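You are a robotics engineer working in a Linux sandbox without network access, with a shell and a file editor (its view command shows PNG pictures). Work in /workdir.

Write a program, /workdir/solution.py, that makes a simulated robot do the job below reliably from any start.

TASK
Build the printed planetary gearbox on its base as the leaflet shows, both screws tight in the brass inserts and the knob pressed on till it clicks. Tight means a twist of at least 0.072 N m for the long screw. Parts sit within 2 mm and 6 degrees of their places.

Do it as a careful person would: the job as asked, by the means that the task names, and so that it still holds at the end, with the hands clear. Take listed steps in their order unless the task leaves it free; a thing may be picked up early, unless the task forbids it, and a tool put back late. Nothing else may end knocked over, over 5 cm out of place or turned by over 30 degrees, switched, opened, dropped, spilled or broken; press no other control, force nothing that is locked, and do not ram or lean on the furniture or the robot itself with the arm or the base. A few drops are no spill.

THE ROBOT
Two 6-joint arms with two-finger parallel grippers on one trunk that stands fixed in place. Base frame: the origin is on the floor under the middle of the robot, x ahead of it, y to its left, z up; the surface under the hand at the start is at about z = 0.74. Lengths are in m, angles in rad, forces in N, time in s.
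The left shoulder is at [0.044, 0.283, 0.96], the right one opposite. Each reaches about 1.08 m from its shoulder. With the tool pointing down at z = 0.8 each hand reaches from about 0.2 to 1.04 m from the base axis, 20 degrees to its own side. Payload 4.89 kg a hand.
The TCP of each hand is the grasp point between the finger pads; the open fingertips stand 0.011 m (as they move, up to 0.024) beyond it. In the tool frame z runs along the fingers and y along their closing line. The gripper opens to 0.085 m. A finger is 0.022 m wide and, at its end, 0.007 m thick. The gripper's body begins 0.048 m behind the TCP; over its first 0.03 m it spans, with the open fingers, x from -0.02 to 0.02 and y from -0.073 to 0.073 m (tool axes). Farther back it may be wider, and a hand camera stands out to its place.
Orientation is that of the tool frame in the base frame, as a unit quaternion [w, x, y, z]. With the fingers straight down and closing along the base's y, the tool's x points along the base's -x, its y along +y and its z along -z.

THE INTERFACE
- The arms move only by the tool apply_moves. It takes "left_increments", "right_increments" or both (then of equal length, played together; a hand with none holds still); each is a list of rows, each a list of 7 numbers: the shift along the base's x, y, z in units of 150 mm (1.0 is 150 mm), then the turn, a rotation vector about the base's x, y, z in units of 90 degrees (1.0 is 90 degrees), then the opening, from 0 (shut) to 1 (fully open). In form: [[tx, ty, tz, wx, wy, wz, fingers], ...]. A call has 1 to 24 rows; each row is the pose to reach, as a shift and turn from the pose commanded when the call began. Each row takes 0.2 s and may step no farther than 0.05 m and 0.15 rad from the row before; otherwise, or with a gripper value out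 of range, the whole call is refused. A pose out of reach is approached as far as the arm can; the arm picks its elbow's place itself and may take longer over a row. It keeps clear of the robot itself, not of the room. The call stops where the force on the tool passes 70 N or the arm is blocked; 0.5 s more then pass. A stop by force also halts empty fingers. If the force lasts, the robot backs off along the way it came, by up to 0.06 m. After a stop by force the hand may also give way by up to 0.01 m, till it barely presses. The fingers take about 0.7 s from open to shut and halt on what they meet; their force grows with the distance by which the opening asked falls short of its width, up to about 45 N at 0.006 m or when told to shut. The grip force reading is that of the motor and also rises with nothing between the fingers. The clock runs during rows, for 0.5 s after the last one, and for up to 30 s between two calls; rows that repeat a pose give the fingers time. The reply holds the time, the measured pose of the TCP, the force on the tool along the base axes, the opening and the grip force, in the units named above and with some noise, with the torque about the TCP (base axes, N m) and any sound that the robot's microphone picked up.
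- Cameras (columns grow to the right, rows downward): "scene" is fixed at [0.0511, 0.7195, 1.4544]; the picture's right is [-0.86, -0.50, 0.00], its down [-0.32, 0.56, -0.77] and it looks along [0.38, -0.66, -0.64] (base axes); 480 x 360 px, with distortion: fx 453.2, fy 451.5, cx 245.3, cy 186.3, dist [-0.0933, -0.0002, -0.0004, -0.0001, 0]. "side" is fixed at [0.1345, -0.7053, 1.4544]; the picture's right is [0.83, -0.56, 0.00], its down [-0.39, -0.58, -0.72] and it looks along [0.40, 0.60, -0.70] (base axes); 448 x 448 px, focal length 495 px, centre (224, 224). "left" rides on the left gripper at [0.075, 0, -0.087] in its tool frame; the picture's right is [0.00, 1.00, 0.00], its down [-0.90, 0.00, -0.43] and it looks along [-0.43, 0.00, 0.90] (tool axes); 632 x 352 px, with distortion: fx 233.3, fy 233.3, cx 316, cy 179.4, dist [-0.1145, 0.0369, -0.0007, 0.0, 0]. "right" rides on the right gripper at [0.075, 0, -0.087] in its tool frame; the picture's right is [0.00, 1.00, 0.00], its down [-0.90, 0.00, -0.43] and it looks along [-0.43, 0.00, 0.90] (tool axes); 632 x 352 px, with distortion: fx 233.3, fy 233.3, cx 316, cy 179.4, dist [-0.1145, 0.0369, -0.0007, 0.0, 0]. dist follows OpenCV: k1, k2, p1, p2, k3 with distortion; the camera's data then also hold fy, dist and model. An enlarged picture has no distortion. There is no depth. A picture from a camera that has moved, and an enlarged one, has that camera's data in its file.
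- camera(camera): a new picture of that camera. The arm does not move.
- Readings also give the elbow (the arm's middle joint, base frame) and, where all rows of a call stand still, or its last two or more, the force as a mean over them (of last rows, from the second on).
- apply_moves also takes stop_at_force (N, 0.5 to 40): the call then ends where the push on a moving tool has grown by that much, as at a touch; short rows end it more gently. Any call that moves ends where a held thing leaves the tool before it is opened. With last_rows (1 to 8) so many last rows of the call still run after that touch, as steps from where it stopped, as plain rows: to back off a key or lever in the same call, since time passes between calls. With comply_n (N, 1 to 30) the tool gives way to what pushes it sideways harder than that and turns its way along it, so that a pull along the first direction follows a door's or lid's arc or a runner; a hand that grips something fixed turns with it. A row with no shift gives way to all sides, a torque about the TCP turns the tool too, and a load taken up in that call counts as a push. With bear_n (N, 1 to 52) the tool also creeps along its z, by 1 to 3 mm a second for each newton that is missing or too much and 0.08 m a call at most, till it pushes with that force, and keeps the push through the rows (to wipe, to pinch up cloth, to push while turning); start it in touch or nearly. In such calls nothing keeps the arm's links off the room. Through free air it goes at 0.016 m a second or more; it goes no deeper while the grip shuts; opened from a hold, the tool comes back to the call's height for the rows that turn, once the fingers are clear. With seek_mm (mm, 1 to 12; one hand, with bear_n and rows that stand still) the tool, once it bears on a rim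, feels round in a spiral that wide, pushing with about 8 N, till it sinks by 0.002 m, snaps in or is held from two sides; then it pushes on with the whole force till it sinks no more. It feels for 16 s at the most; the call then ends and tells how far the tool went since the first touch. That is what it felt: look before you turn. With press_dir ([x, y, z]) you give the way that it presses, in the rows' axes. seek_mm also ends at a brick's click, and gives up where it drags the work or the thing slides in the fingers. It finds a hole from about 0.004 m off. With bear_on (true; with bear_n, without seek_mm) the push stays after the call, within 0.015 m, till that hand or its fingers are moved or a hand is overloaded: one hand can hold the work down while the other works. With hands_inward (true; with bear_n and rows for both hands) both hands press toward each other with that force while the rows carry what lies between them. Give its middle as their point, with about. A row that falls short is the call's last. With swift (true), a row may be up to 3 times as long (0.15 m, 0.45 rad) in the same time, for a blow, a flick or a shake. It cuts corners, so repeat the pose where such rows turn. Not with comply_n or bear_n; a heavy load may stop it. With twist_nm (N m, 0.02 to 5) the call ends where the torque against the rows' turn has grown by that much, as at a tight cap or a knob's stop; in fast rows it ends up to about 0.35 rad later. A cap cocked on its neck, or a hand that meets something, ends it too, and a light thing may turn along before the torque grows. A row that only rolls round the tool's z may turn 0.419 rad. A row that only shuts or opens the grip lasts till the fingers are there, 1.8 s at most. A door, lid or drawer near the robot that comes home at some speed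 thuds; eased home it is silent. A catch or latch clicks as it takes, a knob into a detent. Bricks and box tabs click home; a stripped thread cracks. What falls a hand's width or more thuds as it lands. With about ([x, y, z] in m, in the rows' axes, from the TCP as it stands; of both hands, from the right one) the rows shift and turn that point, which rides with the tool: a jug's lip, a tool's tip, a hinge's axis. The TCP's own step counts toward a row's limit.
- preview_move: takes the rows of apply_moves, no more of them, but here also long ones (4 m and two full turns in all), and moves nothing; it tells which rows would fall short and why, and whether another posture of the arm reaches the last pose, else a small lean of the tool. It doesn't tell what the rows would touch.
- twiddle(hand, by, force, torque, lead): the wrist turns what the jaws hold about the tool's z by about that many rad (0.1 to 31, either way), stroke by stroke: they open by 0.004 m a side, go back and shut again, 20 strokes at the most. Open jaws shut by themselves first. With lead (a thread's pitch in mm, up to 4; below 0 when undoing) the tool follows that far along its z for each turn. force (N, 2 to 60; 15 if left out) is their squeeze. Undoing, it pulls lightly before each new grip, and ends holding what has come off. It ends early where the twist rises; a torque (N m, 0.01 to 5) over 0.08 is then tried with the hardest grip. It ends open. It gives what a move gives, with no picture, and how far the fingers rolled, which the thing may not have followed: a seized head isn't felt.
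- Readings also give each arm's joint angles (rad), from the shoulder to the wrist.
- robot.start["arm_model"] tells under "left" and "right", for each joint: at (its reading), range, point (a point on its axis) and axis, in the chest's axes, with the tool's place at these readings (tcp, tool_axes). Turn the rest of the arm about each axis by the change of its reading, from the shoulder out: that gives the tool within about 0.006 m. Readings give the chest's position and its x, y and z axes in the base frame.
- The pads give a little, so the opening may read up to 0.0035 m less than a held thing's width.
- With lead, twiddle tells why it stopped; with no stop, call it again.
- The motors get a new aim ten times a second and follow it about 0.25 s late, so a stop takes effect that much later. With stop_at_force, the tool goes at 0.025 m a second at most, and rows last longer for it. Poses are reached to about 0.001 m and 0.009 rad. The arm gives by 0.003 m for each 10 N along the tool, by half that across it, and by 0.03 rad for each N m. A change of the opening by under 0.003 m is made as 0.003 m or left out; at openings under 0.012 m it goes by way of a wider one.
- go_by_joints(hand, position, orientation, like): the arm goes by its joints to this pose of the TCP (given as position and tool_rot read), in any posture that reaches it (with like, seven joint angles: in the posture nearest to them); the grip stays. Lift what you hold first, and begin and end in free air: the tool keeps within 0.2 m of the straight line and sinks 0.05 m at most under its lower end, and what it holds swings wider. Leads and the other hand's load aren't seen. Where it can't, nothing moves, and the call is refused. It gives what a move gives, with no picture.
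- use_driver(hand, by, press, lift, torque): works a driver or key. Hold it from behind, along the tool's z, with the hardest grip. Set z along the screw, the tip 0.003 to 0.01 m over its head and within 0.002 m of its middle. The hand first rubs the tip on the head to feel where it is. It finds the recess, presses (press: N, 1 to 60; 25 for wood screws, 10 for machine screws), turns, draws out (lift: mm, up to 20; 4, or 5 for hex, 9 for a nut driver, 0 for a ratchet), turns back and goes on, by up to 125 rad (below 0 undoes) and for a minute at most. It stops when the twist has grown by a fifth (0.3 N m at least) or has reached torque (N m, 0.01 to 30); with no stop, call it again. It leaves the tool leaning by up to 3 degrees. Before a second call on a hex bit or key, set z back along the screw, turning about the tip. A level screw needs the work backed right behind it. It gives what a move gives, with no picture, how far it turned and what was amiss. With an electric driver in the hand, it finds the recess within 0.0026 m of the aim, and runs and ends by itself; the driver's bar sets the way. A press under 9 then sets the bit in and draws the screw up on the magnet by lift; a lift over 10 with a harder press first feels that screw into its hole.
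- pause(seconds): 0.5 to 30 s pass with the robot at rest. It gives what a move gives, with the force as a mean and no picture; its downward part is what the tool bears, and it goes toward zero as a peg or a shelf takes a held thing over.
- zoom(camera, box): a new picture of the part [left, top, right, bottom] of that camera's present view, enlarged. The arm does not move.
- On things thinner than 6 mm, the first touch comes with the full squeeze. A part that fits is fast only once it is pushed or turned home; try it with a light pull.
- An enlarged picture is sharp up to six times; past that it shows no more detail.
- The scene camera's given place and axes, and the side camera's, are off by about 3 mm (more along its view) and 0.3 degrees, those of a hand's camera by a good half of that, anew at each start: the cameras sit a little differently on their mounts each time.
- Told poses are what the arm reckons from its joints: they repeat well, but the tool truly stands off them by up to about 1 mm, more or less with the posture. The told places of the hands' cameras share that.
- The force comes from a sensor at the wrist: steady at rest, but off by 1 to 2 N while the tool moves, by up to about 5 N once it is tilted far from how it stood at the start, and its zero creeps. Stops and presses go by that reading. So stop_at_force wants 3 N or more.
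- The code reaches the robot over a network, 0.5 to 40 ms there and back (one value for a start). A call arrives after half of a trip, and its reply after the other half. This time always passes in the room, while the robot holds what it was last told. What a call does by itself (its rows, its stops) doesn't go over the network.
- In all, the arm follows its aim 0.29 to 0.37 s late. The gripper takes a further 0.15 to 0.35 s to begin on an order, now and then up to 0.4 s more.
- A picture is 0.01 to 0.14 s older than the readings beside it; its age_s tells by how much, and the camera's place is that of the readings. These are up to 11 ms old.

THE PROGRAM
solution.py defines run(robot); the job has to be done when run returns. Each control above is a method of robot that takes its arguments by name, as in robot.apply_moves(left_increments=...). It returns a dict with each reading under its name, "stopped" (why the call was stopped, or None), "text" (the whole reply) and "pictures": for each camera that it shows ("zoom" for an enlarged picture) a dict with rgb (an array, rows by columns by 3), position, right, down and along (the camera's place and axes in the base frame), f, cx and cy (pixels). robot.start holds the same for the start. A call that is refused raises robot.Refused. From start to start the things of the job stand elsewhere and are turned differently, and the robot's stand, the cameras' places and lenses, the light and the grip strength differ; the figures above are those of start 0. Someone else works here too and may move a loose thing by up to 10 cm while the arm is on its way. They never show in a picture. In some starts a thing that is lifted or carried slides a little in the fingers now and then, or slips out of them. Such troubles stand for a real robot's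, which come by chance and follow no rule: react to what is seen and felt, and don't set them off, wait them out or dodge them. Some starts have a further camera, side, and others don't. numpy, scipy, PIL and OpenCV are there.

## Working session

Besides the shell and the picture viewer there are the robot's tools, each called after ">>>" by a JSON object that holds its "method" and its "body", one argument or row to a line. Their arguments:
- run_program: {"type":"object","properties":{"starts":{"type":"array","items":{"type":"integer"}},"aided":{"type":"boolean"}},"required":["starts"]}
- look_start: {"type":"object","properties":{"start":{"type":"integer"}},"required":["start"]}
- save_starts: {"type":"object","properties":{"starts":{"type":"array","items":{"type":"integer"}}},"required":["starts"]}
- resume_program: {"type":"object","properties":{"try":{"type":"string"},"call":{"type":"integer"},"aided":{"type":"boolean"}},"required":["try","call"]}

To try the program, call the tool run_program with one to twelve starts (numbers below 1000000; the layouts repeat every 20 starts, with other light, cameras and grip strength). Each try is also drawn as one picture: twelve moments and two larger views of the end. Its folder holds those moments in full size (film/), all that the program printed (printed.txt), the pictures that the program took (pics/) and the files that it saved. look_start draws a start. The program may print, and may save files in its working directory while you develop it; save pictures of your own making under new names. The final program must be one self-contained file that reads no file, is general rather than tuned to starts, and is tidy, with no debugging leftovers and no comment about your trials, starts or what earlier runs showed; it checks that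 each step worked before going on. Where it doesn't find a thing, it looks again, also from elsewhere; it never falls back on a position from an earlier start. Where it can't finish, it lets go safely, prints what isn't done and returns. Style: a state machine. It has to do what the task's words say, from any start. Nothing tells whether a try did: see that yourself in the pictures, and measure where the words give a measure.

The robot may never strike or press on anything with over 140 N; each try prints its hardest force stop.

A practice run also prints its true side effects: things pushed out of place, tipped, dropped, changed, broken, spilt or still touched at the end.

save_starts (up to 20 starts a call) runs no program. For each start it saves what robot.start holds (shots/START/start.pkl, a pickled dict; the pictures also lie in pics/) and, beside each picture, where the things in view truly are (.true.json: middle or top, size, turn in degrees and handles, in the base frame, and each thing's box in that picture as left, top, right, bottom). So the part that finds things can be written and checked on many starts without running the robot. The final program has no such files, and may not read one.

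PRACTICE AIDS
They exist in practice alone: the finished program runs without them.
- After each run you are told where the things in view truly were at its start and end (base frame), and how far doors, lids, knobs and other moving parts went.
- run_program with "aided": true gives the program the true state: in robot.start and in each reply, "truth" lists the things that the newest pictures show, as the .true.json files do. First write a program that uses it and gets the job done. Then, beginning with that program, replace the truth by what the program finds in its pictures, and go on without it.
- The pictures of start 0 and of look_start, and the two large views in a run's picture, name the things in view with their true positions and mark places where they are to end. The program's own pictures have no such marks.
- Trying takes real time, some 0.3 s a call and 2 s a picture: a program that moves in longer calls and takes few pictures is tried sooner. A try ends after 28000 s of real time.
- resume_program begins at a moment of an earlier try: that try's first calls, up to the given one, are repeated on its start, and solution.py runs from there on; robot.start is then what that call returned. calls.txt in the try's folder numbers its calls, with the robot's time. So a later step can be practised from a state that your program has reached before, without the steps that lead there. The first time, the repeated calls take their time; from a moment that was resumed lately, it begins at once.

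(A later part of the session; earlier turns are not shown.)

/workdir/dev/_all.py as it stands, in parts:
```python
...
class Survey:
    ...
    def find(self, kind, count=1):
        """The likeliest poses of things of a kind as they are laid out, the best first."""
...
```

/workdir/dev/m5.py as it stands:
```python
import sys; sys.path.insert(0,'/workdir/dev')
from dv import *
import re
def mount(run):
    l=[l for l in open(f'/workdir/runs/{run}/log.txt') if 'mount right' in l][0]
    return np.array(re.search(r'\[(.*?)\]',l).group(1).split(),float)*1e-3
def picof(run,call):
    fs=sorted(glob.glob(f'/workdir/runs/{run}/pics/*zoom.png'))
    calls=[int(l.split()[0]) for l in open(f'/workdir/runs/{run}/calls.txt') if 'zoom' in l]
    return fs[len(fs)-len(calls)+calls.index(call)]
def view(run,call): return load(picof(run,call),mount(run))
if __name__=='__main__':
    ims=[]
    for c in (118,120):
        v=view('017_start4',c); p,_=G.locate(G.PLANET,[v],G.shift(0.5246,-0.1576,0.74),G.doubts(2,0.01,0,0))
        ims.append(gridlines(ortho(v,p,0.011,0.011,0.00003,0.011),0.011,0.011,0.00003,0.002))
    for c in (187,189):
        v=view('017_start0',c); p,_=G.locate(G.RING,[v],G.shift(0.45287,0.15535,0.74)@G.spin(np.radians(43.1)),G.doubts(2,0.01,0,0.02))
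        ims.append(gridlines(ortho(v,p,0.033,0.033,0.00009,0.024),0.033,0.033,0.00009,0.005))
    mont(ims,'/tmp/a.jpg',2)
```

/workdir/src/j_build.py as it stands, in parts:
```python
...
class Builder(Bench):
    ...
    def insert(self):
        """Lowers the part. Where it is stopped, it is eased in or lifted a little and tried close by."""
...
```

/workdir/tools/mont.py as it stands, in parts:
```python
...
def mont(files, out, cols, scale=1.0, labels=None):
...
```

View /workdir/runs/033_start123/film.png

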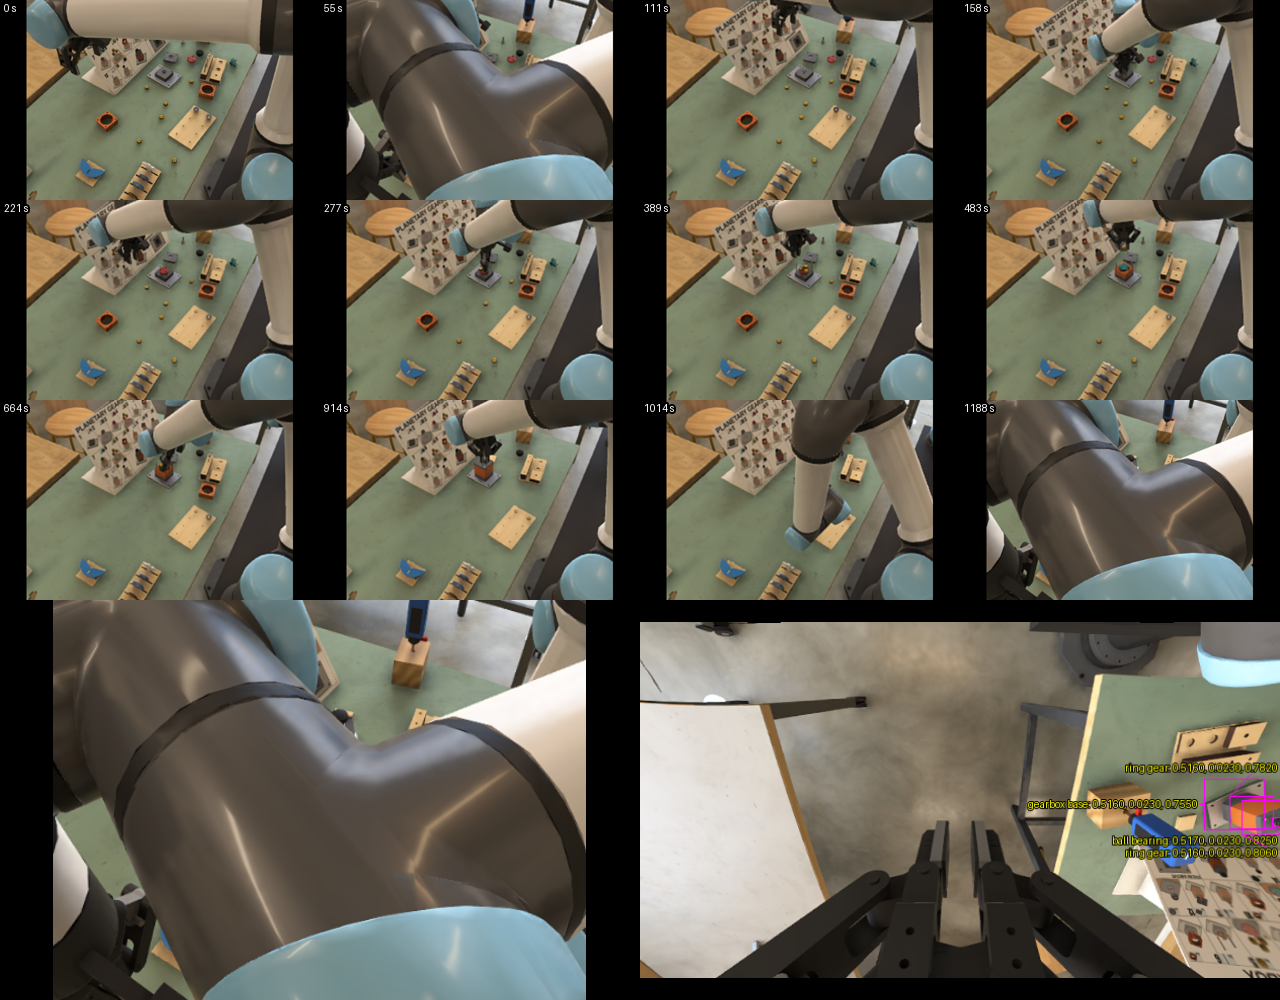

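```bash
cd /workdir && sed -n 280,420p runs/033_start123/calls.txt | awk '{printf "%s:%s:%s ", $1,$2,substr($4,1,1)}'; echo; echo; sed -n 555,690p runs/033_start123/calls.txt | awk '{printf "%s:%s:%s ", $1,$2,substr($4,1,1)}'; cat > tools/z.py <<'EOF'
"""all zoom pictures of a run between two calls"""
import sys; sys.path.insert(0,'/workdir/dev')
from m5 import *
run=sys.argv[1]; a,b=int(sys.argv[2]),int(sys.argv[3]); cols=int(sys.argv[4]) if len(sys.argv)>4 else 4
zs=[int(l.split()[0]) for l in open(f'/workdir/runs/{run}/calls.txt') if 'zoom' in l]
zs=[z for z in zs if a<=z<=b]
mont([cv2.imread(picof(run,c))[:,106:526] for c in zs],'/workdir/v/a.jpg',cols,min(1,1500/cols/420),zs)
EOF
python tools/z.py 033_start123 295 400
```

```text
280:502.4:a 281:502.4:z 282:504.0:a 283:506.0:a 284:507.6:a 285:509.9:a 286:509.9:z 287:514.7:a 288:514.8:z 289:514.9:z 290:516.3:a 291:519.2:a 292:520.6:a 293:522.0:a 294:525.1:a 295:526.7:a 296:528.5:a 297:530.0:a 298:530.0:z 299:533.6:a 300:533.6:z 301:535.5:a 302:535.5:z 303:537.1:a 304:539.1:a 305:540.8:a 306:543.0:a 307:543.0:z 308:548.9:a 309:550.7:a 310:550.8:z 311:550.9:z 312:552.5:a 313:555.2:a 314:556.6:a 315:558.7:a 316:560.0:a 317:561.2:a 318:562.7:a 319:563.9:a 320:565.2:a 321:566.9:a 322:568.1:a 323:569.4:a 324:570.9:a 325:572.2:a 326:573.4:a 327:575.0:a 328:576.2:a 329:577.4:a 330:579.1:a 331:580.3:a 332:581.5:a 333:583.3:a 334:584.5:a 335:585.8:a 336:587.5:a 337:588.7:a 338:590.0:a 339:591.8:a 340:593.0:a 341:594.2:a 342:595.2:p 343:596.3:p 344:597.7:a 345:599.8:a 346:599.8:z 347:599.9:z 348:601.5:a 349:604.2:a 350:605.6:a 351:607.0:a 352:608.5:a 353:609.9:a 354:612.0:a 355:613.2:a 356:614.5:a 357:616.2:a 358:617.4:a 359:618.7:a 360:620.4:a 361:621.6:a 362:622.9:a 363:624.6:a 364:625.8:a 365:627.0:a 366:628.8:a 367:630.1:a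 368:631.3:a 369:633.0:a 370:634.2:a 371:635.5:a 372:637.2:a 373:638.4:a 374:639.7:a 375:641.4:a 376:642.6:a 377:643.9:a 378:645.6:a 379:646.8:a 380:648.0:a 381:649.1:p 382:650.1:p 383:651.5:a 384:653.6:a 385:653.6:z 386:653.8:z 387:655.4:a 388:658.0:a 389:660.2:a 390:661.4:a 391:662.7:a 392:664.5:a 393:665.7:a 394:666.9:a 395:668.8:a 396:670.4:a 397:672.3:a 398:673.7:a 399:673.7:z 400:680.2:a 401:681.8:a 402:681.8:z 403:683.7:a 404:683.7:z 405:685.4:a 406:686.8:a 407:689.2:a 408:691.1:a 409:693.3:a 410:693.3:z 411:697.6:a 412:697.6:z 413:697.8:z 414:699.3:a 415:702.2:a 416:703.6:a 417:709.0:a 418:710.4:a 419:712.0:a 420:713.8:a 

555:956.7:a 556:956.7:z 557:961.9:a 558:964.1:a 559:966.3:a 560:970.6:a 561:970.6:z 562:970.7:z 563:970.9:z 564:971.1:z 565:973.6:a 566:975.1:a 567:976.5:a 568:978.5:a 569:980.7:a 570:983.0:a 571:985.2:a 572:987.4:a 573:988.8:a 574:991.1:a 575:991.1:z 576:991.1:z 577:991.4:z 578:991.6:z 579:993.9:a 580:995.3:a 581:996.7:a 582:998.7:a 583:1000.9:a 584:1003.1:a 585:1005.4:a 586:1007.6:a 587:1009.4:a 588:1014.1:a 589:1017.6:a 590:1023.0:a 591:1024.9:a 592:1024.9:z 593:1024.9:z 594:1025.2:z 595:1026.6:a 596:1029.5:a 597:1030.9:a 598:1032.3:a 599:1037.8:a 600:1043.1:a 601:1044.5:a 602:1046.3:a 603:1047.8:a 604:1047.8:z 605:1052.1:a 606:1052.1:z 607:1052.2:z 608:1053.3:p 609:1054.4:p 610:1055.6:a 611:1057.4:a 612:1060.1:a 613:1060.1:z 614:1062.0:a 615:1062.0:z 616:1080.5:a 617:1080.5:z 618:1082.4:a 619:1082.4:z 620:1083.9:a 621:1088.3:a 622:1090.1:a 623:1093.2:a 624:1093.2:z 625:1093.2:z 626:1095.4:a 627:1095.4:z 628:1095.5:z 629:1095.6:z 630:1097.1:a 631:1099.9:a 632:1101.3:a 633:1102.8:a 634:1104.2:a 635:1105.6:a 636:1111.1:a 637:1116.3:a 638:1117.5:a 639:1118.8:a 640:1120.2:a 641:1121.9:a 642:1123.7:a 643:1125.1:a 644:1125.2:z 645:1129.4:a 646:1129.4:z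 647:1129.5:z 648:1129.7:z 649:1129.7:z 650:1133.6:a 651:1133.7:z 652:1133.7:z 653:1133.9:z 654:1134.0:z 655:1138.4:a 656:1138.5:z 657:1140.3:a 658:1140.3:z 659:1142.0:a 660:1144.0:a 661:1145.8:a 662:1148.0:a 663:1148.1:z 664:1152.5:a 665:1152.5:z 666:1152.6:z 667:1154.3:a 668:1157.1:a 669:1158.5:a 670:1160.0:a 671:1161.4:a 672:1162.8:a 673:1165.7:a 674:1167.3:a 675:1169.2:a 676:1171.2:a 677:1173.5:a 678:1176.6:a 679:1177.7:a 680:1178.7:p 681:1180.3:a 682:1181.8:a 683:1181.8:z 684:1187.3:a 685:1188.3:a 
```

View /workdir/v/a.jpg

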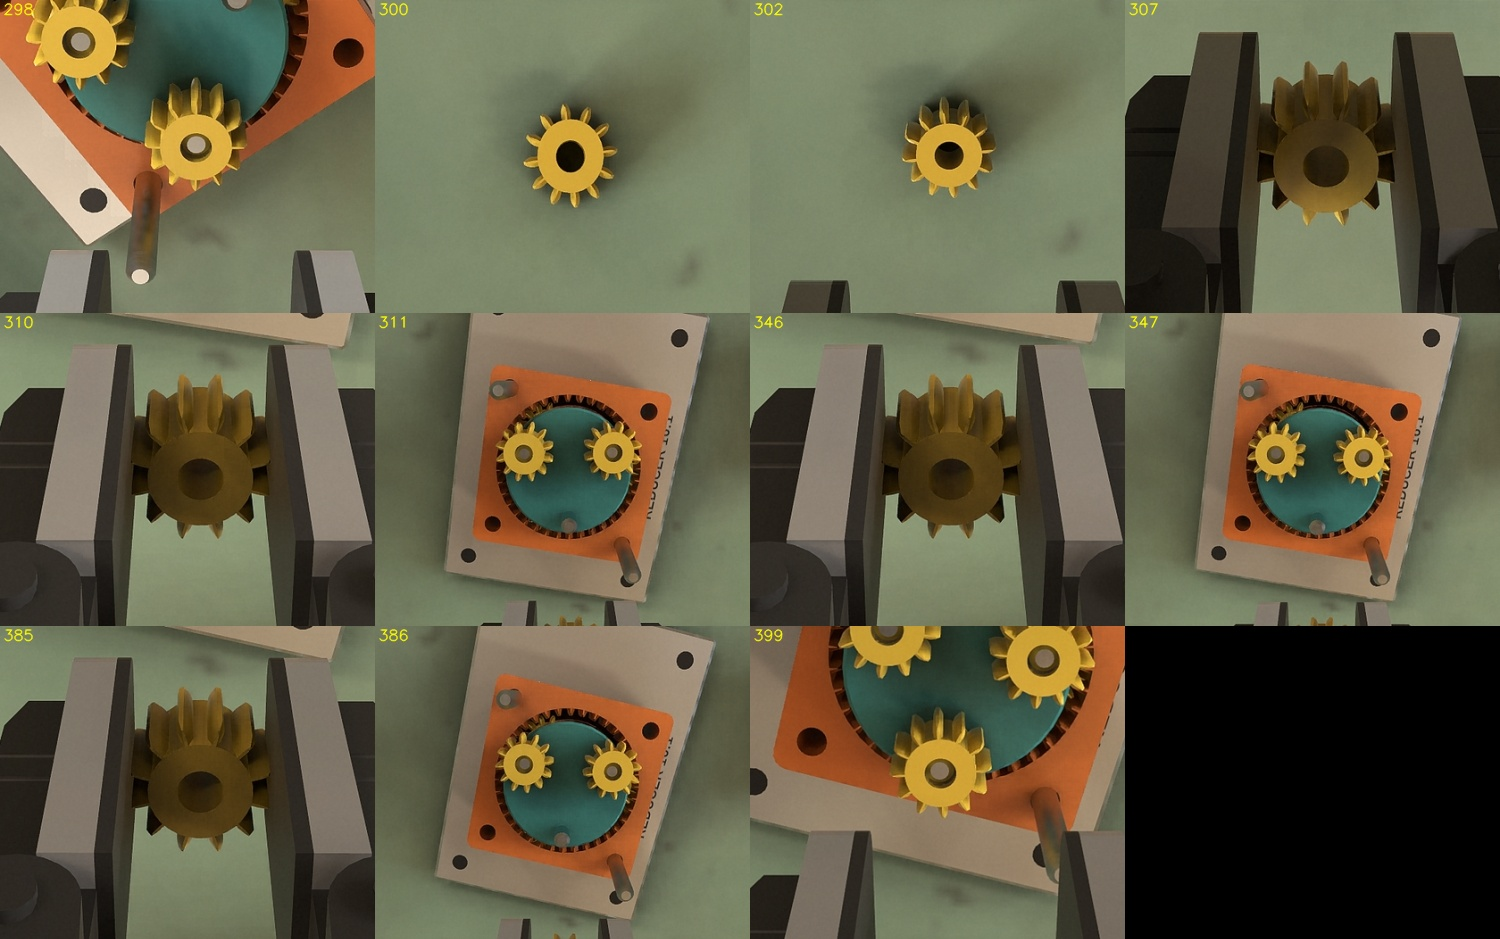

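```bash
cd /workdir && python tools/z.py 033_start123 550 656 6
```

```text
(no output)
```

View /workdir/v/a.jpg

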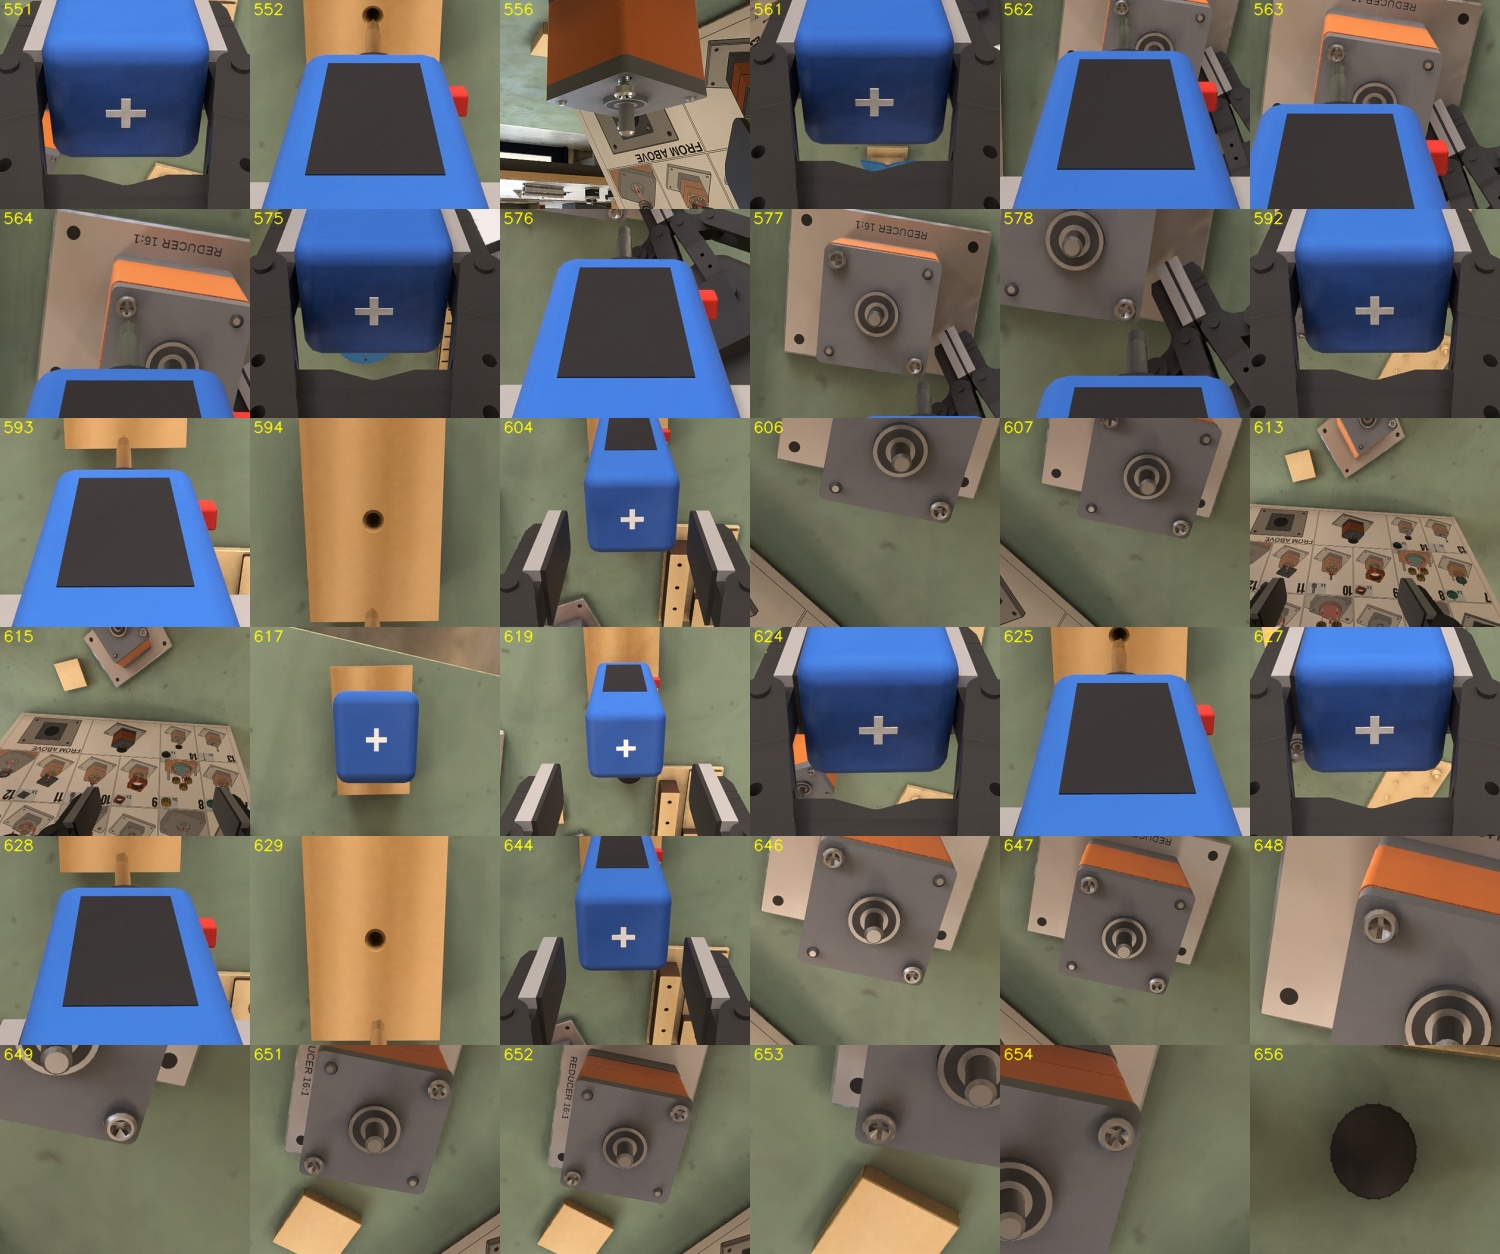

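```bash
cd /workdir && sed -n 440,540p runs/033_start116/calls.txt | awk '{printf "%s:%s:%s ", $1,$2,substr($4,1,1)}'; python tools/z.py 033_start116 455 540 6; for r in runs/029_start10[0-7] runs/030_start1*; do echo $r; grep -A12 "== steady" $r/log.txt | grep -E "bear<" | head -2; grep -E "measure_stack" $r/log.txt | tail -5 | cut -c1-130; done 2>/dev/null | head -60
```

```text
440:813.0:a 441:815.4:a 442:818.4:a 443:818.4:z 444:818.5:z 445:820.6:a 446:827.2:a 447:828.3:a 448:828.3:z 449:833.6:a 450:835.8:a 451:838.1:a 452:843.6:a 453:844.5:a 454:844.5:z 455:844.6:z 456:844.8:z 457:845.0:z 458:847.4:a 459:848.9:a 460:850.8:a 461:853.1:a 462:855.4:a 463:857.7:a 464:860.0:a 465:861.3:a 466:863.6:a 467:863.6:z 468:863.6:z 469:863.9:z 470:864.1:z 471:866.6:a 472:868.1:a 473:869.6:a 474:871.6:a 475:873.9:a 476:876.2:a 477:878.5:a 478:880.8:a 479:882.7:a 480:888.2:a 481:889.1:a 482:892.6:a 483:898.1:a 484:899.0:a 485:900.9:a 486:900.9:z 487:901.0:z 488:901.2:z 489:902.7:a 490:905.6:a 491:907.1:a 492:912.6:a 493:917.8:a 494:919.5:a 495:921.4:a 496:922.9:a 497:922.9:z 498:928.1:a 499:928.1:z 500:928.1:z 501:928.4:z 502:928.4:z 503:932.3:a 504:932.4:z 505:932.4:z 506:932.5:z 507:932.6:z 508:936.8:a 509:936.8:z 510:938.8:a 511:938.8:z 512:940.4:a 513:941.9:a 514:943.4:a 515:945.4:a 516:947.3:a 517:949.6:a 518:949.6:z 519:954.2:a 520:954.2:z 521:954.3:z 522:956.1:a 523:959.0:a 524:960.5:a 525:962.0:a 526:963.4:a 527:964.9:a 528:966.4:a 529:969.3:a 530:970.8:a 531:972.7:a 532:974.8:a 533:976.9:a 534:979.2:a 535:981.0:a 536:982.5:a 537:982.5:z 538:988.1:a 539:989.0:a runs/029_start100
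      bear<steady          #514 l [ 382.69   60.01  774.51] yaw  -44.4 tilt 44.2 err  -0.4   0.0  -0.2 F  -0.5  -0.5  19.5 w 0.0 
    measure_stack  #518 [ 396.41   -0.86  740.00] yaw   70.4 tilt  0.0 share 0.70  moved  1.02 -0.71  0.00
    measure_stack  #528 [ 396.18   -0.69  740.00] yaw   70.2 tilt  0.0 share 0.62  moved -0.23  0.18 -0.00
    measure_stack  #552 [ 395.88   -0.73  740.00] yaw   70.3 tilt  0.0 share 0.64  moved -0.30 -0.05  0.00
    measure_stack  #557 [ 395.85   -0.85  740.00] yaw   70.1 tilt  0.0 share 0.69  moved -0.03 -0.12 -0.00
    measure_stack  #573 [ 396.06   -0.67  740.00] yaw   70.0 tilt  0.0 share 0.58  moved  0.21  0.17 -0.00
runs/029_start101
      bear<steady          #450 l [ 366.63  -13.40  774.93] yaw  -89.7 tilt 43.7 err  -0.4   0.0  -0.2 F  -2.9  -1.4  19.6 w 0.0 
    measure_stack  #454 [ 391.72  -70.47  740.00] yaw   90.0 tilt  0.0 share 0.64  moved  0.52  0.35 -0.00
    measure_stack  #463 [ 391.67  -70.29  740.00] yaw   89.7 tilt  0.0 share 0.59  moved -0.05  0.18 -0.00
    measure_stack  #491 [ 391.60  -70.66  740.00] yaw   89.7 tilt  0.0 share 0.74  moved -0.08 -0.37 -0.00
    measure_stack  #496 [ 390.99  -70.35  740.00] yaw   89.5 tilt  0.0 share 0.65  moved -0.61  0.31 -0.00
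    measure_stack  #517 [ 391.25  -70.86  740.00] yaw   90.0 tilt  0.0 share 0.61  moved  0.26 -0.51 -0.00
runs/029_start102
      bear<steady          #471 l [ 403.03   -7.72  774.33] yaw  -44.8 tilt 44.1 err   0.2   0.4  -0.3 F  -1.4   2.1  19.0 w 0.0 
    measure_stack  #475 [ 434.32  -63.16  740.00] yaw   91.4 tilt  0.0 share 0.69  moved  0.03 -0.81 -0.00
    measure_stack  #486 [ 434.62  -63.28  740.00] yaw   91.5 tilt  0.0 share 0.68  moved  0.31 -0.12 -0.00
    measure_stack  #512 [ 434.76  -62.98  740.00] yaw   91.4 tilt  0.0 share 0.76  moved  0.14  0.30 -0.00
    measure_stack  #517 [ 434.88  -62.95  740.00] yaw   91.5 tilt  0.0 share 0.73  moved  0.12  0.03 -0.00
    measure_stack  #532 [ 434.61  -63.00  740.00] yaw   91.6 tilt  0.0 share 0.72  moved -0.27 -0.05 -0.00
runs/029_start103
      bear<steady          #529 l [ 486.18   68.85  774.25] yaw  -60.0 tilt 43.8 err  -0.9   0.7  -0.3 F  -3.5  -0.1  20.0 w 0.0 
    measure_stack  #533 [ 537.62   30.36  740.00] yaw  172.0 tilt  0.0 share 0.66  moved  1.05  0.11 -0.00
    measure_stack  #543 [ 537.54   30.03  740.00] yaw  171.7 tilt  0.0 share 0.65  moved -0.08 -0.32 -0.00
    measure_stack  #566 [ 537.67   30.16  740.00] yaw  171.8 tilt  0.0 share 0.74  moved  0.13  0.13 -0.00
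    measure_stack  #571 [ 537.59   29.96  740.00] yaw  171.8 tilt  0.0 share 0.71  moved -0.08 -0.20 -0.00
    measure_stack  #585 [ 537.76   29.94  740.00] yaw  171.8 tilt  0.0 share 0.71  moved  0.17 -0.02 -0.00
runs/029_start104
      bear<steady          #492 l [ 401.06  -48.98  775.38] yaw -106.0 tilt 44.0 err   0.3   0.5  -0.2 F  -3.9   0.5  20.1 w 0.0 
    measure_stack  #496 [ 408.63 -110.51  740.00] yaw   74.7 tilt  0.0 share 0.74  moved -0.01  0.76 -0.00
    measure_stack  #506 [ 408.82 -110.38  740.00] yaw   74.6 tilt  0.0 share 0.55  moved  0.19  0.12 -0.00
    measure_stack  #532 [ 408.77 -110.13  740.00] yaw   74.7 tilt  0.0 share 0.67  moved -0.04  0.25  0.00
    measure_stack  #537 [ 408.84 -109.98  740.00] yaw   74.6 tilt  0.0 share 0.58  moved  0.07  0.15 -0.00
    measure_stack  #551 [ 408.59 -110.08  740.00] yaw   74.7 tilt  0.0 share 0.55  moved -0.25 -0.10 -0.00
runs/029_start105
      bear<steady          #524 l [ 480.37   61.00  774.56] yaw  -89.2 tilt 43.6 err  -0.7  -0.2  -0.2 F  -1.1   1.0  19.8 w 0.0 
    measure_stack  #528 [ 459.07    2.65  740.00] yaw   90.7 tilt  0.0 share 0.64  moved  1.08 -0.71 -0.00
    measure_stack  #538 [ 458.91    2.93  740.00] yaw   90.7 tilt  0.0 share 0.56  moved -0.16  0.28 -0.00
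    measure_stack  #562 [ 459.13    2.82  740.00] yaw   90.7 tilt  0.0 share 0.71  moved  0.21 -0.11 -0.00
    measure_stack  #567 [ 459.13    2.66  740.00] yaw   90.7 tilt  0.0 share 0.72  moved  0.00 -0.15 -0.00
    measure_stack  #603 [ 459.36    2.83  740.00] yaw   90.6 tilt  0.0 share 0.67  moved  0.23  0.16  0.00
runs/029_start106
      bear<steady          #454 l [ 343.96  -64.79  775.02] yaw  -45.3 tilt 43.9 err  -0.4   0.4  -0.3 F  -2.3   1.3  19.5 w 0.0 
    measure_stack  #458 [ 362.62 -124.55  740.00] yaw   77.1 tilt  0.0 share 0.70  moved -0.34 -0.30 -0.00
    measure_stack  #468 [ 362.61 -124.64  740.00] yaw   77.1 tilt  0.0 share 0.64  moved -0.01 -0.09 -0.00
    measure_stack  #494 [ 362.98 -124.57  740.00] yaw   77.0 tilt  0.0 share 0.63  moved  0.37  0.07  0.00
    measure_stack  #499 [ 363.18 -124.32  740.00] yaw   77.0 tilt  0.0 share 0.55  moved  0.20  0.25  0.00
    measure_stack  #513 [ 363.02 -124.38  740.00] yaw   77.2 tilt  0.0 share 0.59  moved -0.16 -0.06  0.00
runs/029_start107
      bear<steady          #473 l [ 411.90  -11.81  775.11] yaw  -29.7 tilt 43.4 err  -0.0   0.2  -0.2 F  -2.4   2.0  19.1 w 0.0 
    measure_stack  #477 [ 430.69  -64.27  740.00] yaw  104.0 tilt  0.0 share 0.71  moved -0.85 -0.60 -0.00
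    measure_stack  #487 [ 430.60  -64.12  740.00] yaw  104.0 tilt  0.0 share 0.57  moved -0.09  0.15 -0.00
    measure_stack  #517 [ 430.71  -64.13  740.00] yaw  104.1 tilt  0.0 share 0.62  moved  0.11 -0.01  0.00
    measure_stack  #522 [ 430.55  -64.15  740.00] yaw  104.0 tilt  0.0 share 0.62  moved -0.16 -0.01 -0.00
    measure_stack  #536 [ 430.97  -64.02  740.00] yaw  104.2 tilt  0.0 share 0.67  moved  0.41  0.13 -0.00
runs/030_start108
      bear<steady          #491 l [ 420.36   46.31  774.97] yaw  -45.3 tilt 43.8 err  -0.0  -0.4  -0.3 F  -1.9   1.4  19.3 w 0.0 
    measure_stack  #495 [ 448.49   -8.94  740.00] yaw   87.5 tilt  0.0 share 0.58  moved  0.22  0.33 -0.00
    measure_stack  #504 [ 448.95   -8.80  740.00] yaw   87.6 tilt  0.0 share 0.66  moved  0.46  0.14 -0.00
```

View /workdir/v/a.jpg

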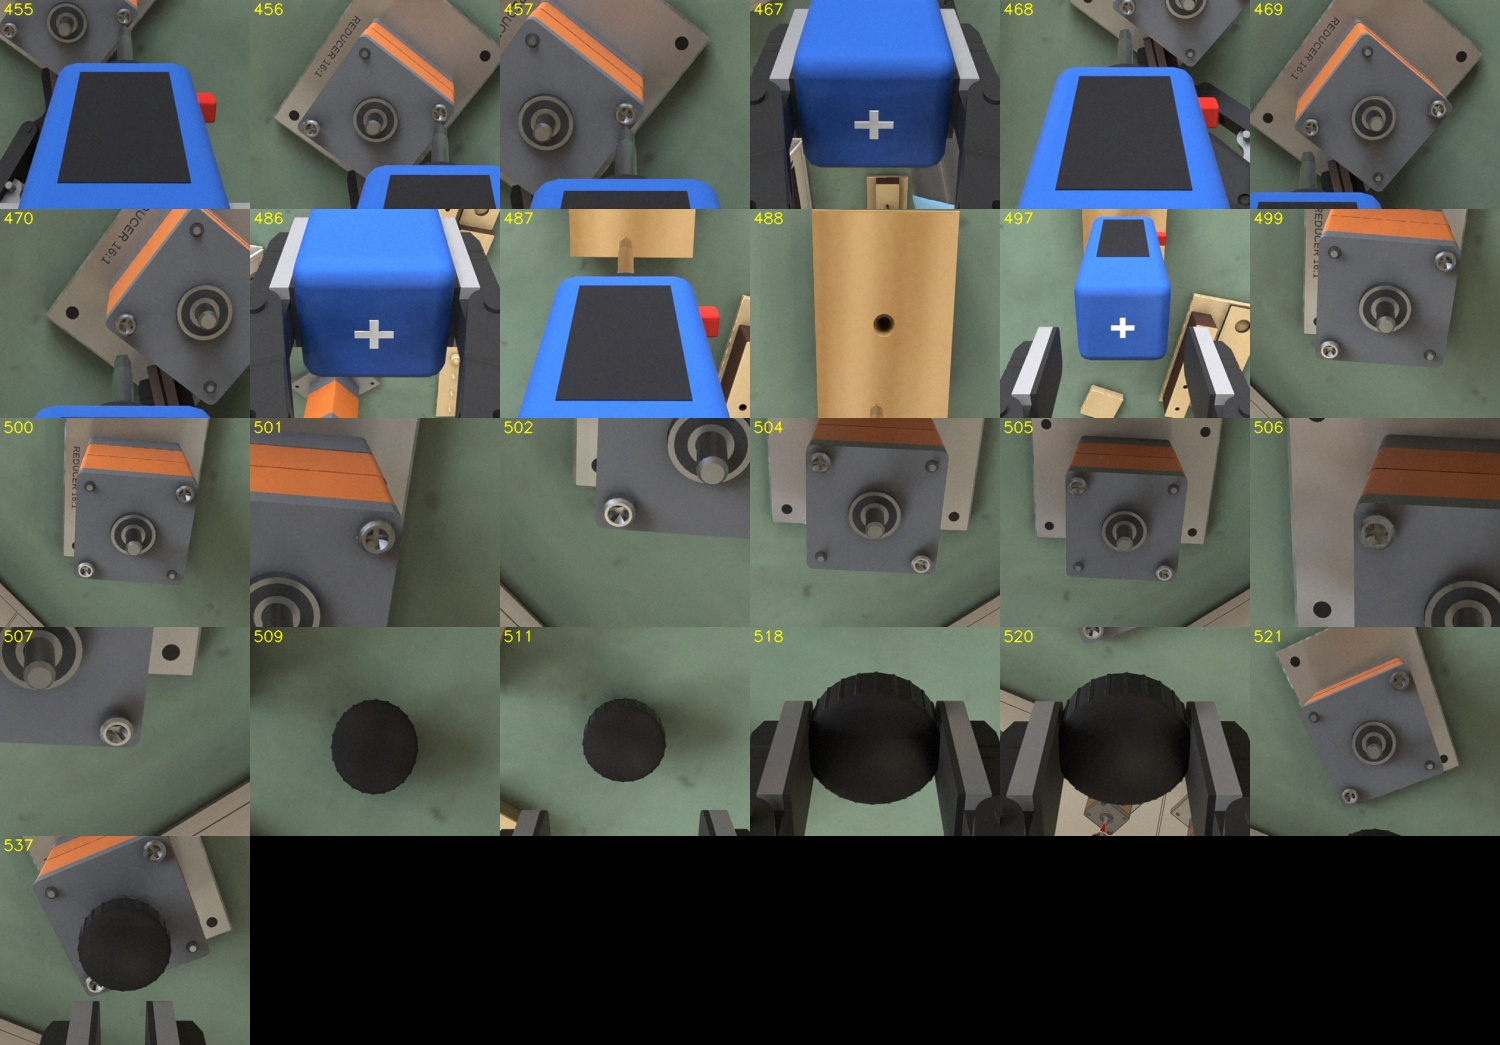

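```bash
cd /workdir && cat > tools/dur.py <<'EOF'
import sys
for r in sys.argv[1:]:
    L=[l.split() for l in open(f'/workdir/runs/{r}/calls.txt')]
    T=[float(l[1]) for l in L]; K=[l[3][0] for l in L]
    s=''.join(K); i=s.find('zzzz')
    print(r)
    print(' '.join(('%d:z'%(j+1) if K[j]=='z' else '%.1f%s'%(T[j]-T[j-1],'' if K[j]=='a' else K[j])) for j in range(i-6,min(i+42,len(L)))))
EOF
python tools/dur.py 033_start1{16,17,18,19,20,21,22,23}; grep -n -E "bear<|go<|rise|#" runs/032_start112/log.txt | sed -n '/drive/,$p' | head -60; sed -n '/== drive/,/== carry/p' runs/032_start112/log.txt | cut -c1-220 | head -70
```

```text
033_start116
448:z 5.3 2.2 2.3 5.5 0.9 454:z 455:z 456:z 457:z 2.4 1.5 1.9 2.3 2.3 2.3 2.3 1.3 2.3 467:z 468:z 469:z 470:z 2.5 1.5 1.5 2.0 2.3 2.3 2.3 2.3 1.9 5.5 0.9 3.5 5.5 0.9 1.9 486:z 487:z 488:z 1.5 2.9 1.5 5.5 5.2 1.7 1.9
033_start117
510:z 5.3 2.1 2.3 5.7 0.9 516:z 517:z 518:z 519:z 2.5 1.5 2.0 2.4 2.3 2.3 2.3 1.9 2.1 529:z 530:z 531:z 532:z 2.3 1.5 2.1 2.3 2.5 2.3 2.3 1.9 5.6 0.9 3.5 5.5 1.3 2.0 547:z 548:z 549:z 1.0p 1.0p 1.4 1.7 554:z 555:z 556:z 1.6
033_start118
1.2 462:z 5.3 2.3 2.2 4.1 467:z 468:z 469:z 470:z 2.5 1.5 1.4 2.1 2.3 2.3 2.2 2.3 1.9 2.1 481:z 482:z 483:z 484:z 2.3 1.5 2.1 2.2 2.3 2.3 2.2 1.9 4.5 3.5 5.6 1.1 1.9 498:z 499:z 500:z 1.5 2.8 5.5 5.2 1.2 1.3 1.7 1.7
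033_start119
1.0 463:z 5.2 2.1 2.2 4.5 468:z 469:z 470:z 471:z 2.5 1.4 1.4 2.0 2.3 2.2 2.2 2.3 1.8 2.1 482:z 483:z 484:z 485:z 2.2 1.5 1.4 2.1 2.3 2.2 2.2 2.3 1.8 4.9 3.4 5.5 0.8 1.9 500:z 501:z 502:z 1.5 2.8 1.4 1.5 1.4 5.4 5.5
033_start120
0.8 519:z 5.3 2.1 2.3 4.8 524:z 525:z 526:z 527:z 2.5 1.5 1.4 2.0 2.3 2.3 2.3 2.3 1.8 2.2 538:z 539:z 540:z 541:z 2.4 1.4 2.0 2.3 2.3 2.3 1.8 4.8 3.5 5.4 2.0 553:z 554:z 555:z 1.5 2.9 5.4 5.2 1.3 1.2 1.7 1.7 1.9 1.4
033_start121
1.2 454:z 5.2 2.1 2.3 3.7 459:z 460:z 461:z 462:z 2.5 1.5 1.9 2.3 2.2 2.3 2.2 1.9 2.1 472:z 473:z 474:z 475:z 2.5 1.4 1.5 2.1 2.2 2.3 2.2 2.3 1.8 4.1 3.5 5.4 1.1 1.9 490:z 491:z 492:z 1.5 2.9 1.4 5.5 5.1 1.2 1.3 1.4
033_start122
1.2 495:z 5.3 2.2 2.2 4.1 500:z 501:z 502:z 503:z 2.6 2.1 2.3 2.2 2.3 2.2 1.9 2.1 512:z 513:z 514:z 515:z 2.5 1.5 1.4 2.1 2.2 2.3 2.2 1.9 4.5 3.4 5.5 1.0 1.9 529:z 530:z 531:z 1.5 2.6 2.7 1.3 1.2 5.5 4.2 1.6 1.9 1.4
033_start123
0.9 556:z 5.2 2.2 2.2 4.3 561:z 562:z 563:z 564:z 2.5 1.5 1.4 2.0 2.2 2.3 2.2 2.2 1.4 2.3 575:z 576:z 577:z 578:z 2.3 1.4 1.4 2.0 2.2 2.2 2.3 2.2 1.8 4.7 3.5 5.4 1.9 592:z 593:z 594:z 1.4 2.9 1.4 1.4 5.5 5.3 1.4 1.8
89:    drive          #465 [ 575.81 -171.17  768.99] yaw -149.9 tilt  0.0 share 0.60  moved -0.60 -0.24 -0.01
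90:      go<drive             #466 r [ 576.07 -170.62 1033.85] yaw   89.6 tilt  0.3 err   0.4  -0.2   0.2 F   0.4  -0.0  -2.7 w 41.8 
91:      settle<drive         #467 r [ 575.17 -171.02 1033.85] yaw   89.6 tilt  0.3 err   0.2  -0.2   0.3 F  -0.0   0.0  -2.8 w 41.8 
92:      go<run_screw         #468 r [ 574.47 -171.32 1026.95] yaw   89.6 tilt  0.4 err  -0.5  -0.5   8.4 F   0.4  -0.2  -2.5 w 41.8 STOP
93:      bear<run_screw       #469 r [ 574.37 -171.22 1026.65] yaw   89.7 tilt  0.5 err  -0.6  -0.4  -0.3 F  -0.3  -0.1   2.3 w 41.8 
94:      bear<run_screw       #470 r [ 574.67 -170.92 1024.55] yaw   89.7 tilt  0.3 err   0.3   0.3  -1.4 F  -0.8   0.0   8.1 w 41.8 
95:      bear<run_screw       #471 r [ 575.57 -171.02 1021.35] yaw   89.8 tilt  0.3 err   0.9  -0.1  -0.8 F  -1.0  -0.7   8.9 w 41.8 
96:      #472 apply_moves: heard: click
97:      bear<run_screw       #472 r [ 575.27 -170.82 1021.25] yaw   89.8 tilt  0.5 err  -0.3   0.2   2.6 F   0.0   0.3  10.4 w 41.8 
99:      go<rise              #473 r [ 574.87 -171.42 1044.75] yaw   89.4 tilt  0.4 err  -0.4  -0.6  -3.4 F  -0.7  -0.4  -3.7 w 41.8 
102:    grasp          #476 [ 537.41 -121.42  859.79] yaw   90.4 tilt  0.3 share 0.71  in tool -0.01 -0.05 -0.12 
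103:    measure_stack  #477 [ 557.31 -146.12  740.00] yaw  172.5 tilt  0.0 share 0.61  moved  0.33 -0.40 -0.00
104:    drive          #478 [ 537.21 -120.83  769.00] yaw -157.5 tilt  0.0 share 0.59  moved -0.76  0.04 -0.00
105:      go<drive             #479 r [ 537.15 -119.81 1034.34] yaw   90.2 tilt  0.7 err   0.1   0.3   0.8 F  -0.7  -0.1  -2.9 w 41.8 
106:      settle<drive         #480 r [ 535.75 -119.91 1033.54] yaw   90.2 tilt  0.7 err  -0.2   0.4   0.5 F  -0.1  -0.5  -3.2 w 41.8 
108:      go<run_screw         #483 r [ 535.75 -120.01 1026.04] yaw   90.2 tilt  0.7 err  -0.2   0.3   8.0 F  -0.1   0.1  -2.9 w 41.8 STOP
109:      bear<run_screw       #484 r [ 535.95 -120.11 1025.64] yaw   90.2 tilt  0.7 err  -0.0   0.2  -0.4 F  -0.8   0.2   2.6 w 41.8 
110:      bear<run_screw       #485 r [ 535.65 -120.01 1023.64] yaw   90.2 tilt  0.7 err  -0.3   0.1  -1.2 F  -1.1  -0.2   7.9 w 41.8 
111:      bear<run_screw       #486 r [ 536.25 -119.51 1021.54] yaw   90.9 tilt  0.7 err   0.6   0.5   0.3 F  -1.0  -0.2   9.3 w 41.8 
112:      #487 apply_moves: heard: click
113:      bear<run_screw       #487 r [ 536.05 -120.01 1021.54] yaw   90.8 tilt  0.6 err  -0.2  -0.5   2.8 F  -0.8   0.1  10.8 w 41.8 
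116:      bear                 #490 r [ 535.75 -119.81 1021.54] yaw   90.6 tilt  0.7 err  -0.3   0.2   3.2 F  -0.5  -0.1   6.8 w 41.8 
118:                           #493 r [ 535.95 -120.01 1021.54] yaw   89.7 tilt  0.6 err   0.2  -0.2   2.0 F   0.2  -0.3   3.8 w 41.8 
120:                           #496 r [ 535.95 -119.91 1021.54] yaw   88.1 tilt  0.7 err   0.2  -0.1   2.0 F   0.3   0.8   4.0 w 41.8 
122:                           #499 r [ 535.75 -120.01 1021.54] yaw   86.5 tilt  0.7 err   0.0  -0.2   2.0 F   0.3  -0.2   3.8 w 41.8 
124:                           #502 r [ 535.55 -119.81 1021.54] yaw   84.6 tilt  0.8 err  -0.2   0.0   2.0 F   0.7   0.0   3.7 w 41.8 
126:                           #505 r [ 536.55 -119.71 1021.54] yaw   82.9 tilt  0.6 err   0.8   0.1   2.0 F   0.7  -0.2   3.5 w 41.8 
128:                           #508 r [ 536.05 -119.71 1021.44] yaw   81.3 tilt  0.7 err   0.3   0.1   1.9 F   0.4  -0.3   3.5 w 41.8 
130:                           #511 r [ 535.65 -120.51 1021.54] yaw   79.6 tilt  0.7 err  -0.1  -0.7   2.0 F   0.0  -0.3   3.9 w 41.8 
132:      go<rise              #514 r [ 535.95 -120.11 1048.54] yaw   78.1 tilt  0.5 err   0.2  -0.3  -1.0 F  -0.8   0.4  -2.9 w 41.8 
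== drive [the screws tightened and the driver back in its block] call 460 t=864 real 680 cpu 6
    grasp          #463 [ 577.78 -171.40  859.88] yaw   89.9 tilt  0.3 share 0.55  in tool  0.02  0.02 -0.01 
    measure_stack  #464 [ 556.99 -145.72  740.00] yaw  172.6 tilt  0.0 share 0.79  moved -1.07  0.36 -0.00
    drive          #465 [ 575.81 -171.17  768.99] yaw -149.9 tilt  0.0 share 0.60  moved -0.60 -0.24 -0.01
      go<drive             #466 r [ 576.07 -170.62 1033.85] yaw   89.6 tilt  0.3 err   0.4  -0.2   0.2 F   0.4  -0.0  -2.7 w 41.8 
      settle<drive         #467 r [ 575.17 -171.02 1033.85] yaw   89.6 tilt  0.3 err   0.2  -0.2   0.3 F  -0.0   0.0  -2.8 w 41.8 
      go<run_screw         #468 r [ 574.47 -171.32 1026.95] yaw   89.6 tilt  0.4 err  -0.5  -0.5   8.4 F   0.4  -0.2  -2.5 w 41.8 STOP
      bear<run_screw       #469 r [ 574.37 -171.22 1026.65] yaw   89.7 tilt  0.5 err  -0.6  -0.4  -0.3 F  -0.3  -0.1   2.3 w 41.8 
      bear<run_screw       #470 r [ 574.67 -170.92 1024.55] yaw   89.7 tilt  0.3 err   0.3   0.3  -1.4 F  -0.8   0.0   8.1 w 41.8 
      bear<run_screw       #471 r [ 575.57 -171.02 1021.35] yaw   89.8 tilt  0.3 err   0.9  -0.1  -0.8 F  -1.0  -0.7   8.9 w 41.8 
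      #472 apply_moves: heard: click
      bear<run_screw       #472 r [ 575.27 -170.82 1021.25] yaw   89.8 tilt  0.5 err  -0.3   0.2   2.6 F   0.0   0.3  10.4 w 41.8 
   >> tight True [ 576.61 -170.82  826.58] [ 575.8076 -171.1682  833.9919]
      go<rise              #473 r [ 574.87 -171.42 1044.75] yaw   89.4 tilt  0.4 err  -0.4  -0.6  -3.4 F  -0.7  -0.4  -3.7 w 41.8 
== carry [the screws tightened and the driver back in its block] call 473 t=886 real 1046 cpu 7
== drive [the screws tightened and the driver back in its block] call 473 t=886 real 1046 cpu 7
    grasp          #476 [ 537.41 -121.42  859.79] yaw   90.4 tilt  0.3 share 0.71  in tool -0.01 -0.05 -0.12 
    measure_stack  #477 [ 557.31 -146.12  740.00] yaw  172.5 tilt  0.0 share 0.61  moved  0.33 -0.40 -0.00
    drive          #478 [ 537.21 -120.83  769.00] yaw -157.5 tilt  0.0 share 0.59  moved -0.76  0.04 -0.00
      go<drive             #479 r [ 537.15 -119.81 1034.34] yaw   90.2 tilt  0.7 err   0.1   0.3   0.8 F  -0.7  -0.1  -2.9 w 41.8 
      settle<drive         #480 r [ 535.75 -119.91 1033.54] yaw   90.2 tilt  0.7 err  -0.2   0.4   0.5 F  -0.1  -0.5  -3.2 w 41.8 
   >> free yaw 90.16 bit [ 537.34 -120.68  838.99] F [-0.1 -0.5 -3.2] T [[0.06, -0.02, -0.01], [0.09, -0.05, -0.01]] click
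      go<run_screw         #483 r [ 535.75 -120.01 1026.04] yaw   90.2 tilt  0.7 err  -0.2   0.3   8.0 F  -0.1   0.1  -2.9 w 41.8 STOP
      bear<run_screw       #484 r [ 535.95 -120.11 1025.64] yaw   90.2 tilt  0.7 err  -0.0   0.2  -0.4 F  -0.8   0.2   2.6 w 41.8 
      bear<run_screw       #485 r [ 535.65 -120.01 1023.64] yaw   90.2 tilt  0.7 err  -0.3   0.1  -1.2 F  -1.1  -0.2   7.9 w 41.8 
      bear<run_screw       #486 r [ 536.25 -119.51 1021.54] yaw   90.9 tilt  0.7 err   0.6   0.5   0.3 F  -1.0  -0.2   9.3 w 41.8 
      #487 apply_moves: heard: click
      bear<run_screw       #487 r [ 536.05 -120.01 1021.54] yaw   90.8 tilt  0.6 err  -0.2  -0.5   2.8 F  -0.8   0.1  10.8 w 41.8 
   >> tight True [ 537.36 -120.5   826.99] [ 537.2075 -120.8268  833.9967]
   >> after click yaw 90.65 bit [ 537.36 -120.5   826.99] F [-1.   0.  10.6] T [[0.0, 0.08, 0.25], [0.07, 0.08, 0.24]] click
      bear                 #490 r [ 535.75 -119.81 1021.54] yaw   90.6 tilt  0.7 err  -0.3   0.2   3.2 F  -0.5  -0.1   6.8 w 41.8 
   >> eased yaw 90.65 bit [ 537.34 -120.57  826.99] F [-0.4 -0.   6.2] T [[0.01, -0.03, 0.22], [-0.02, -0.01, 0.22]] 
                           #493 r [ 535.95 -120.01 1021.54] yaw   89.7 tilt  0.6 err   0.2  -0.2   2.0 F   0.2  -0.3   3.8 w 41.8 
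   >> rolled 0 yaw 89.03 bit [ 537.34 -120.59  826.99] F [-0.3  0.1  3.9] T [[-0.05, -0.07, 0.36], [-0.08, -0.05, 0.28]] 
                           #496 r [ 535.95 -119.91 1021.54] yaw   88.1 tilt  0.7 err   0.2  -0.1   2.0 F   0.3   0.8   4.0 w 41.8 
   >> rolled 1 yaw 87.41 bit [ 537.37 -120.83  826.99] F [-0.4  0.5  3.8] T [[0.04, 0.0, 0.36], [0.06, 0.01, 0.28]] 
                           #499 r [ 535.75 -120.01 1021.54] yaw   86.5 tilt  0.7 err   0.0  -0.2   2.0 F   0.3  -0.2   3.8 w 41.8 
   >> rolled 2 yaw 85.87 bit [ 537.62 -120.56  826.99] F [ 0.1 -0.2  3.9] T [[0.0, 0.0, 0.37], [0.0, -0.03, 0.28]] 
                           #502 r [ 535.55 -119.81 1021.54] yaw   84.6 tilt  0.8 err  -0.2   0.0   2.0 F   0.7   0.0   3.7 w 41.8 
   >> rolled 3 yaw 83.68 bit [ 537.32 -120.59  826.79] F [ 0.4 -0.   3.8] T [[0.0, -0.03, 0.41], [0.0, 0.01, 0.3]] 
                           #505 r [ 536.55 -119.71 1021.54] yaw   82.9 tilt  0.6 err   0.8   0.1   2.0 F   0.7  -0.2   3.5 w 41.8 
   >> rolled 4 yaw 82.13 bit [ 537.53 -120.63  826.99] F [0.1 0.  3.3] T [[-0.03, 0.03, 0.38], [-0.05, 0.01, 0.29]] 
                           #508 r [ 536.05 -119.71 1021.44] yaw   81.3 tilt  0.7 err   0.3   0.1   1.9 F   0.4  -0.3   3.5 w 41.8 
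   >> rolled 5 yaw 80.59 bit [ 537.62 -120.59  826.89] F [0.2 0.  3.3] T [[-0.03, 0.02, 0.39], [-0.01, 0.04, 0.3]] 
                           #511 r [ 535.65 -120.51 1021.54] yaw   79.6 tilt  0.7 err  -0.1  -0.7   2.0 F   0.0  -0.3   3.9 w 41.8 
   >> rolled 6 yaw 78.72 bit [ 537.58 -120.82  826.99] F [ 0.2 -0.4  3.9] T [[-0.12, -0.07, 0.42], [-0.1, -0.07, 0.3]] 
      go<rise              #514 r [ 535.95 -120.11 1048.54] yaw   78.1 tilt  0.5 err   0.2  -0.3  -1.0 F  -0.8   0.4  -2.9 w 41.8 
   >> free yaw 78.07 bit [ 537.33 -120.17  853.88] F [-0.7  0.6 -3.1] T [[-0.08, -0.12, -0.03], [-0.11, -0.1, -0.03]] 
stopped as asked
END index 18 calls 516 real 1586 cpu 7 mem 234 
```

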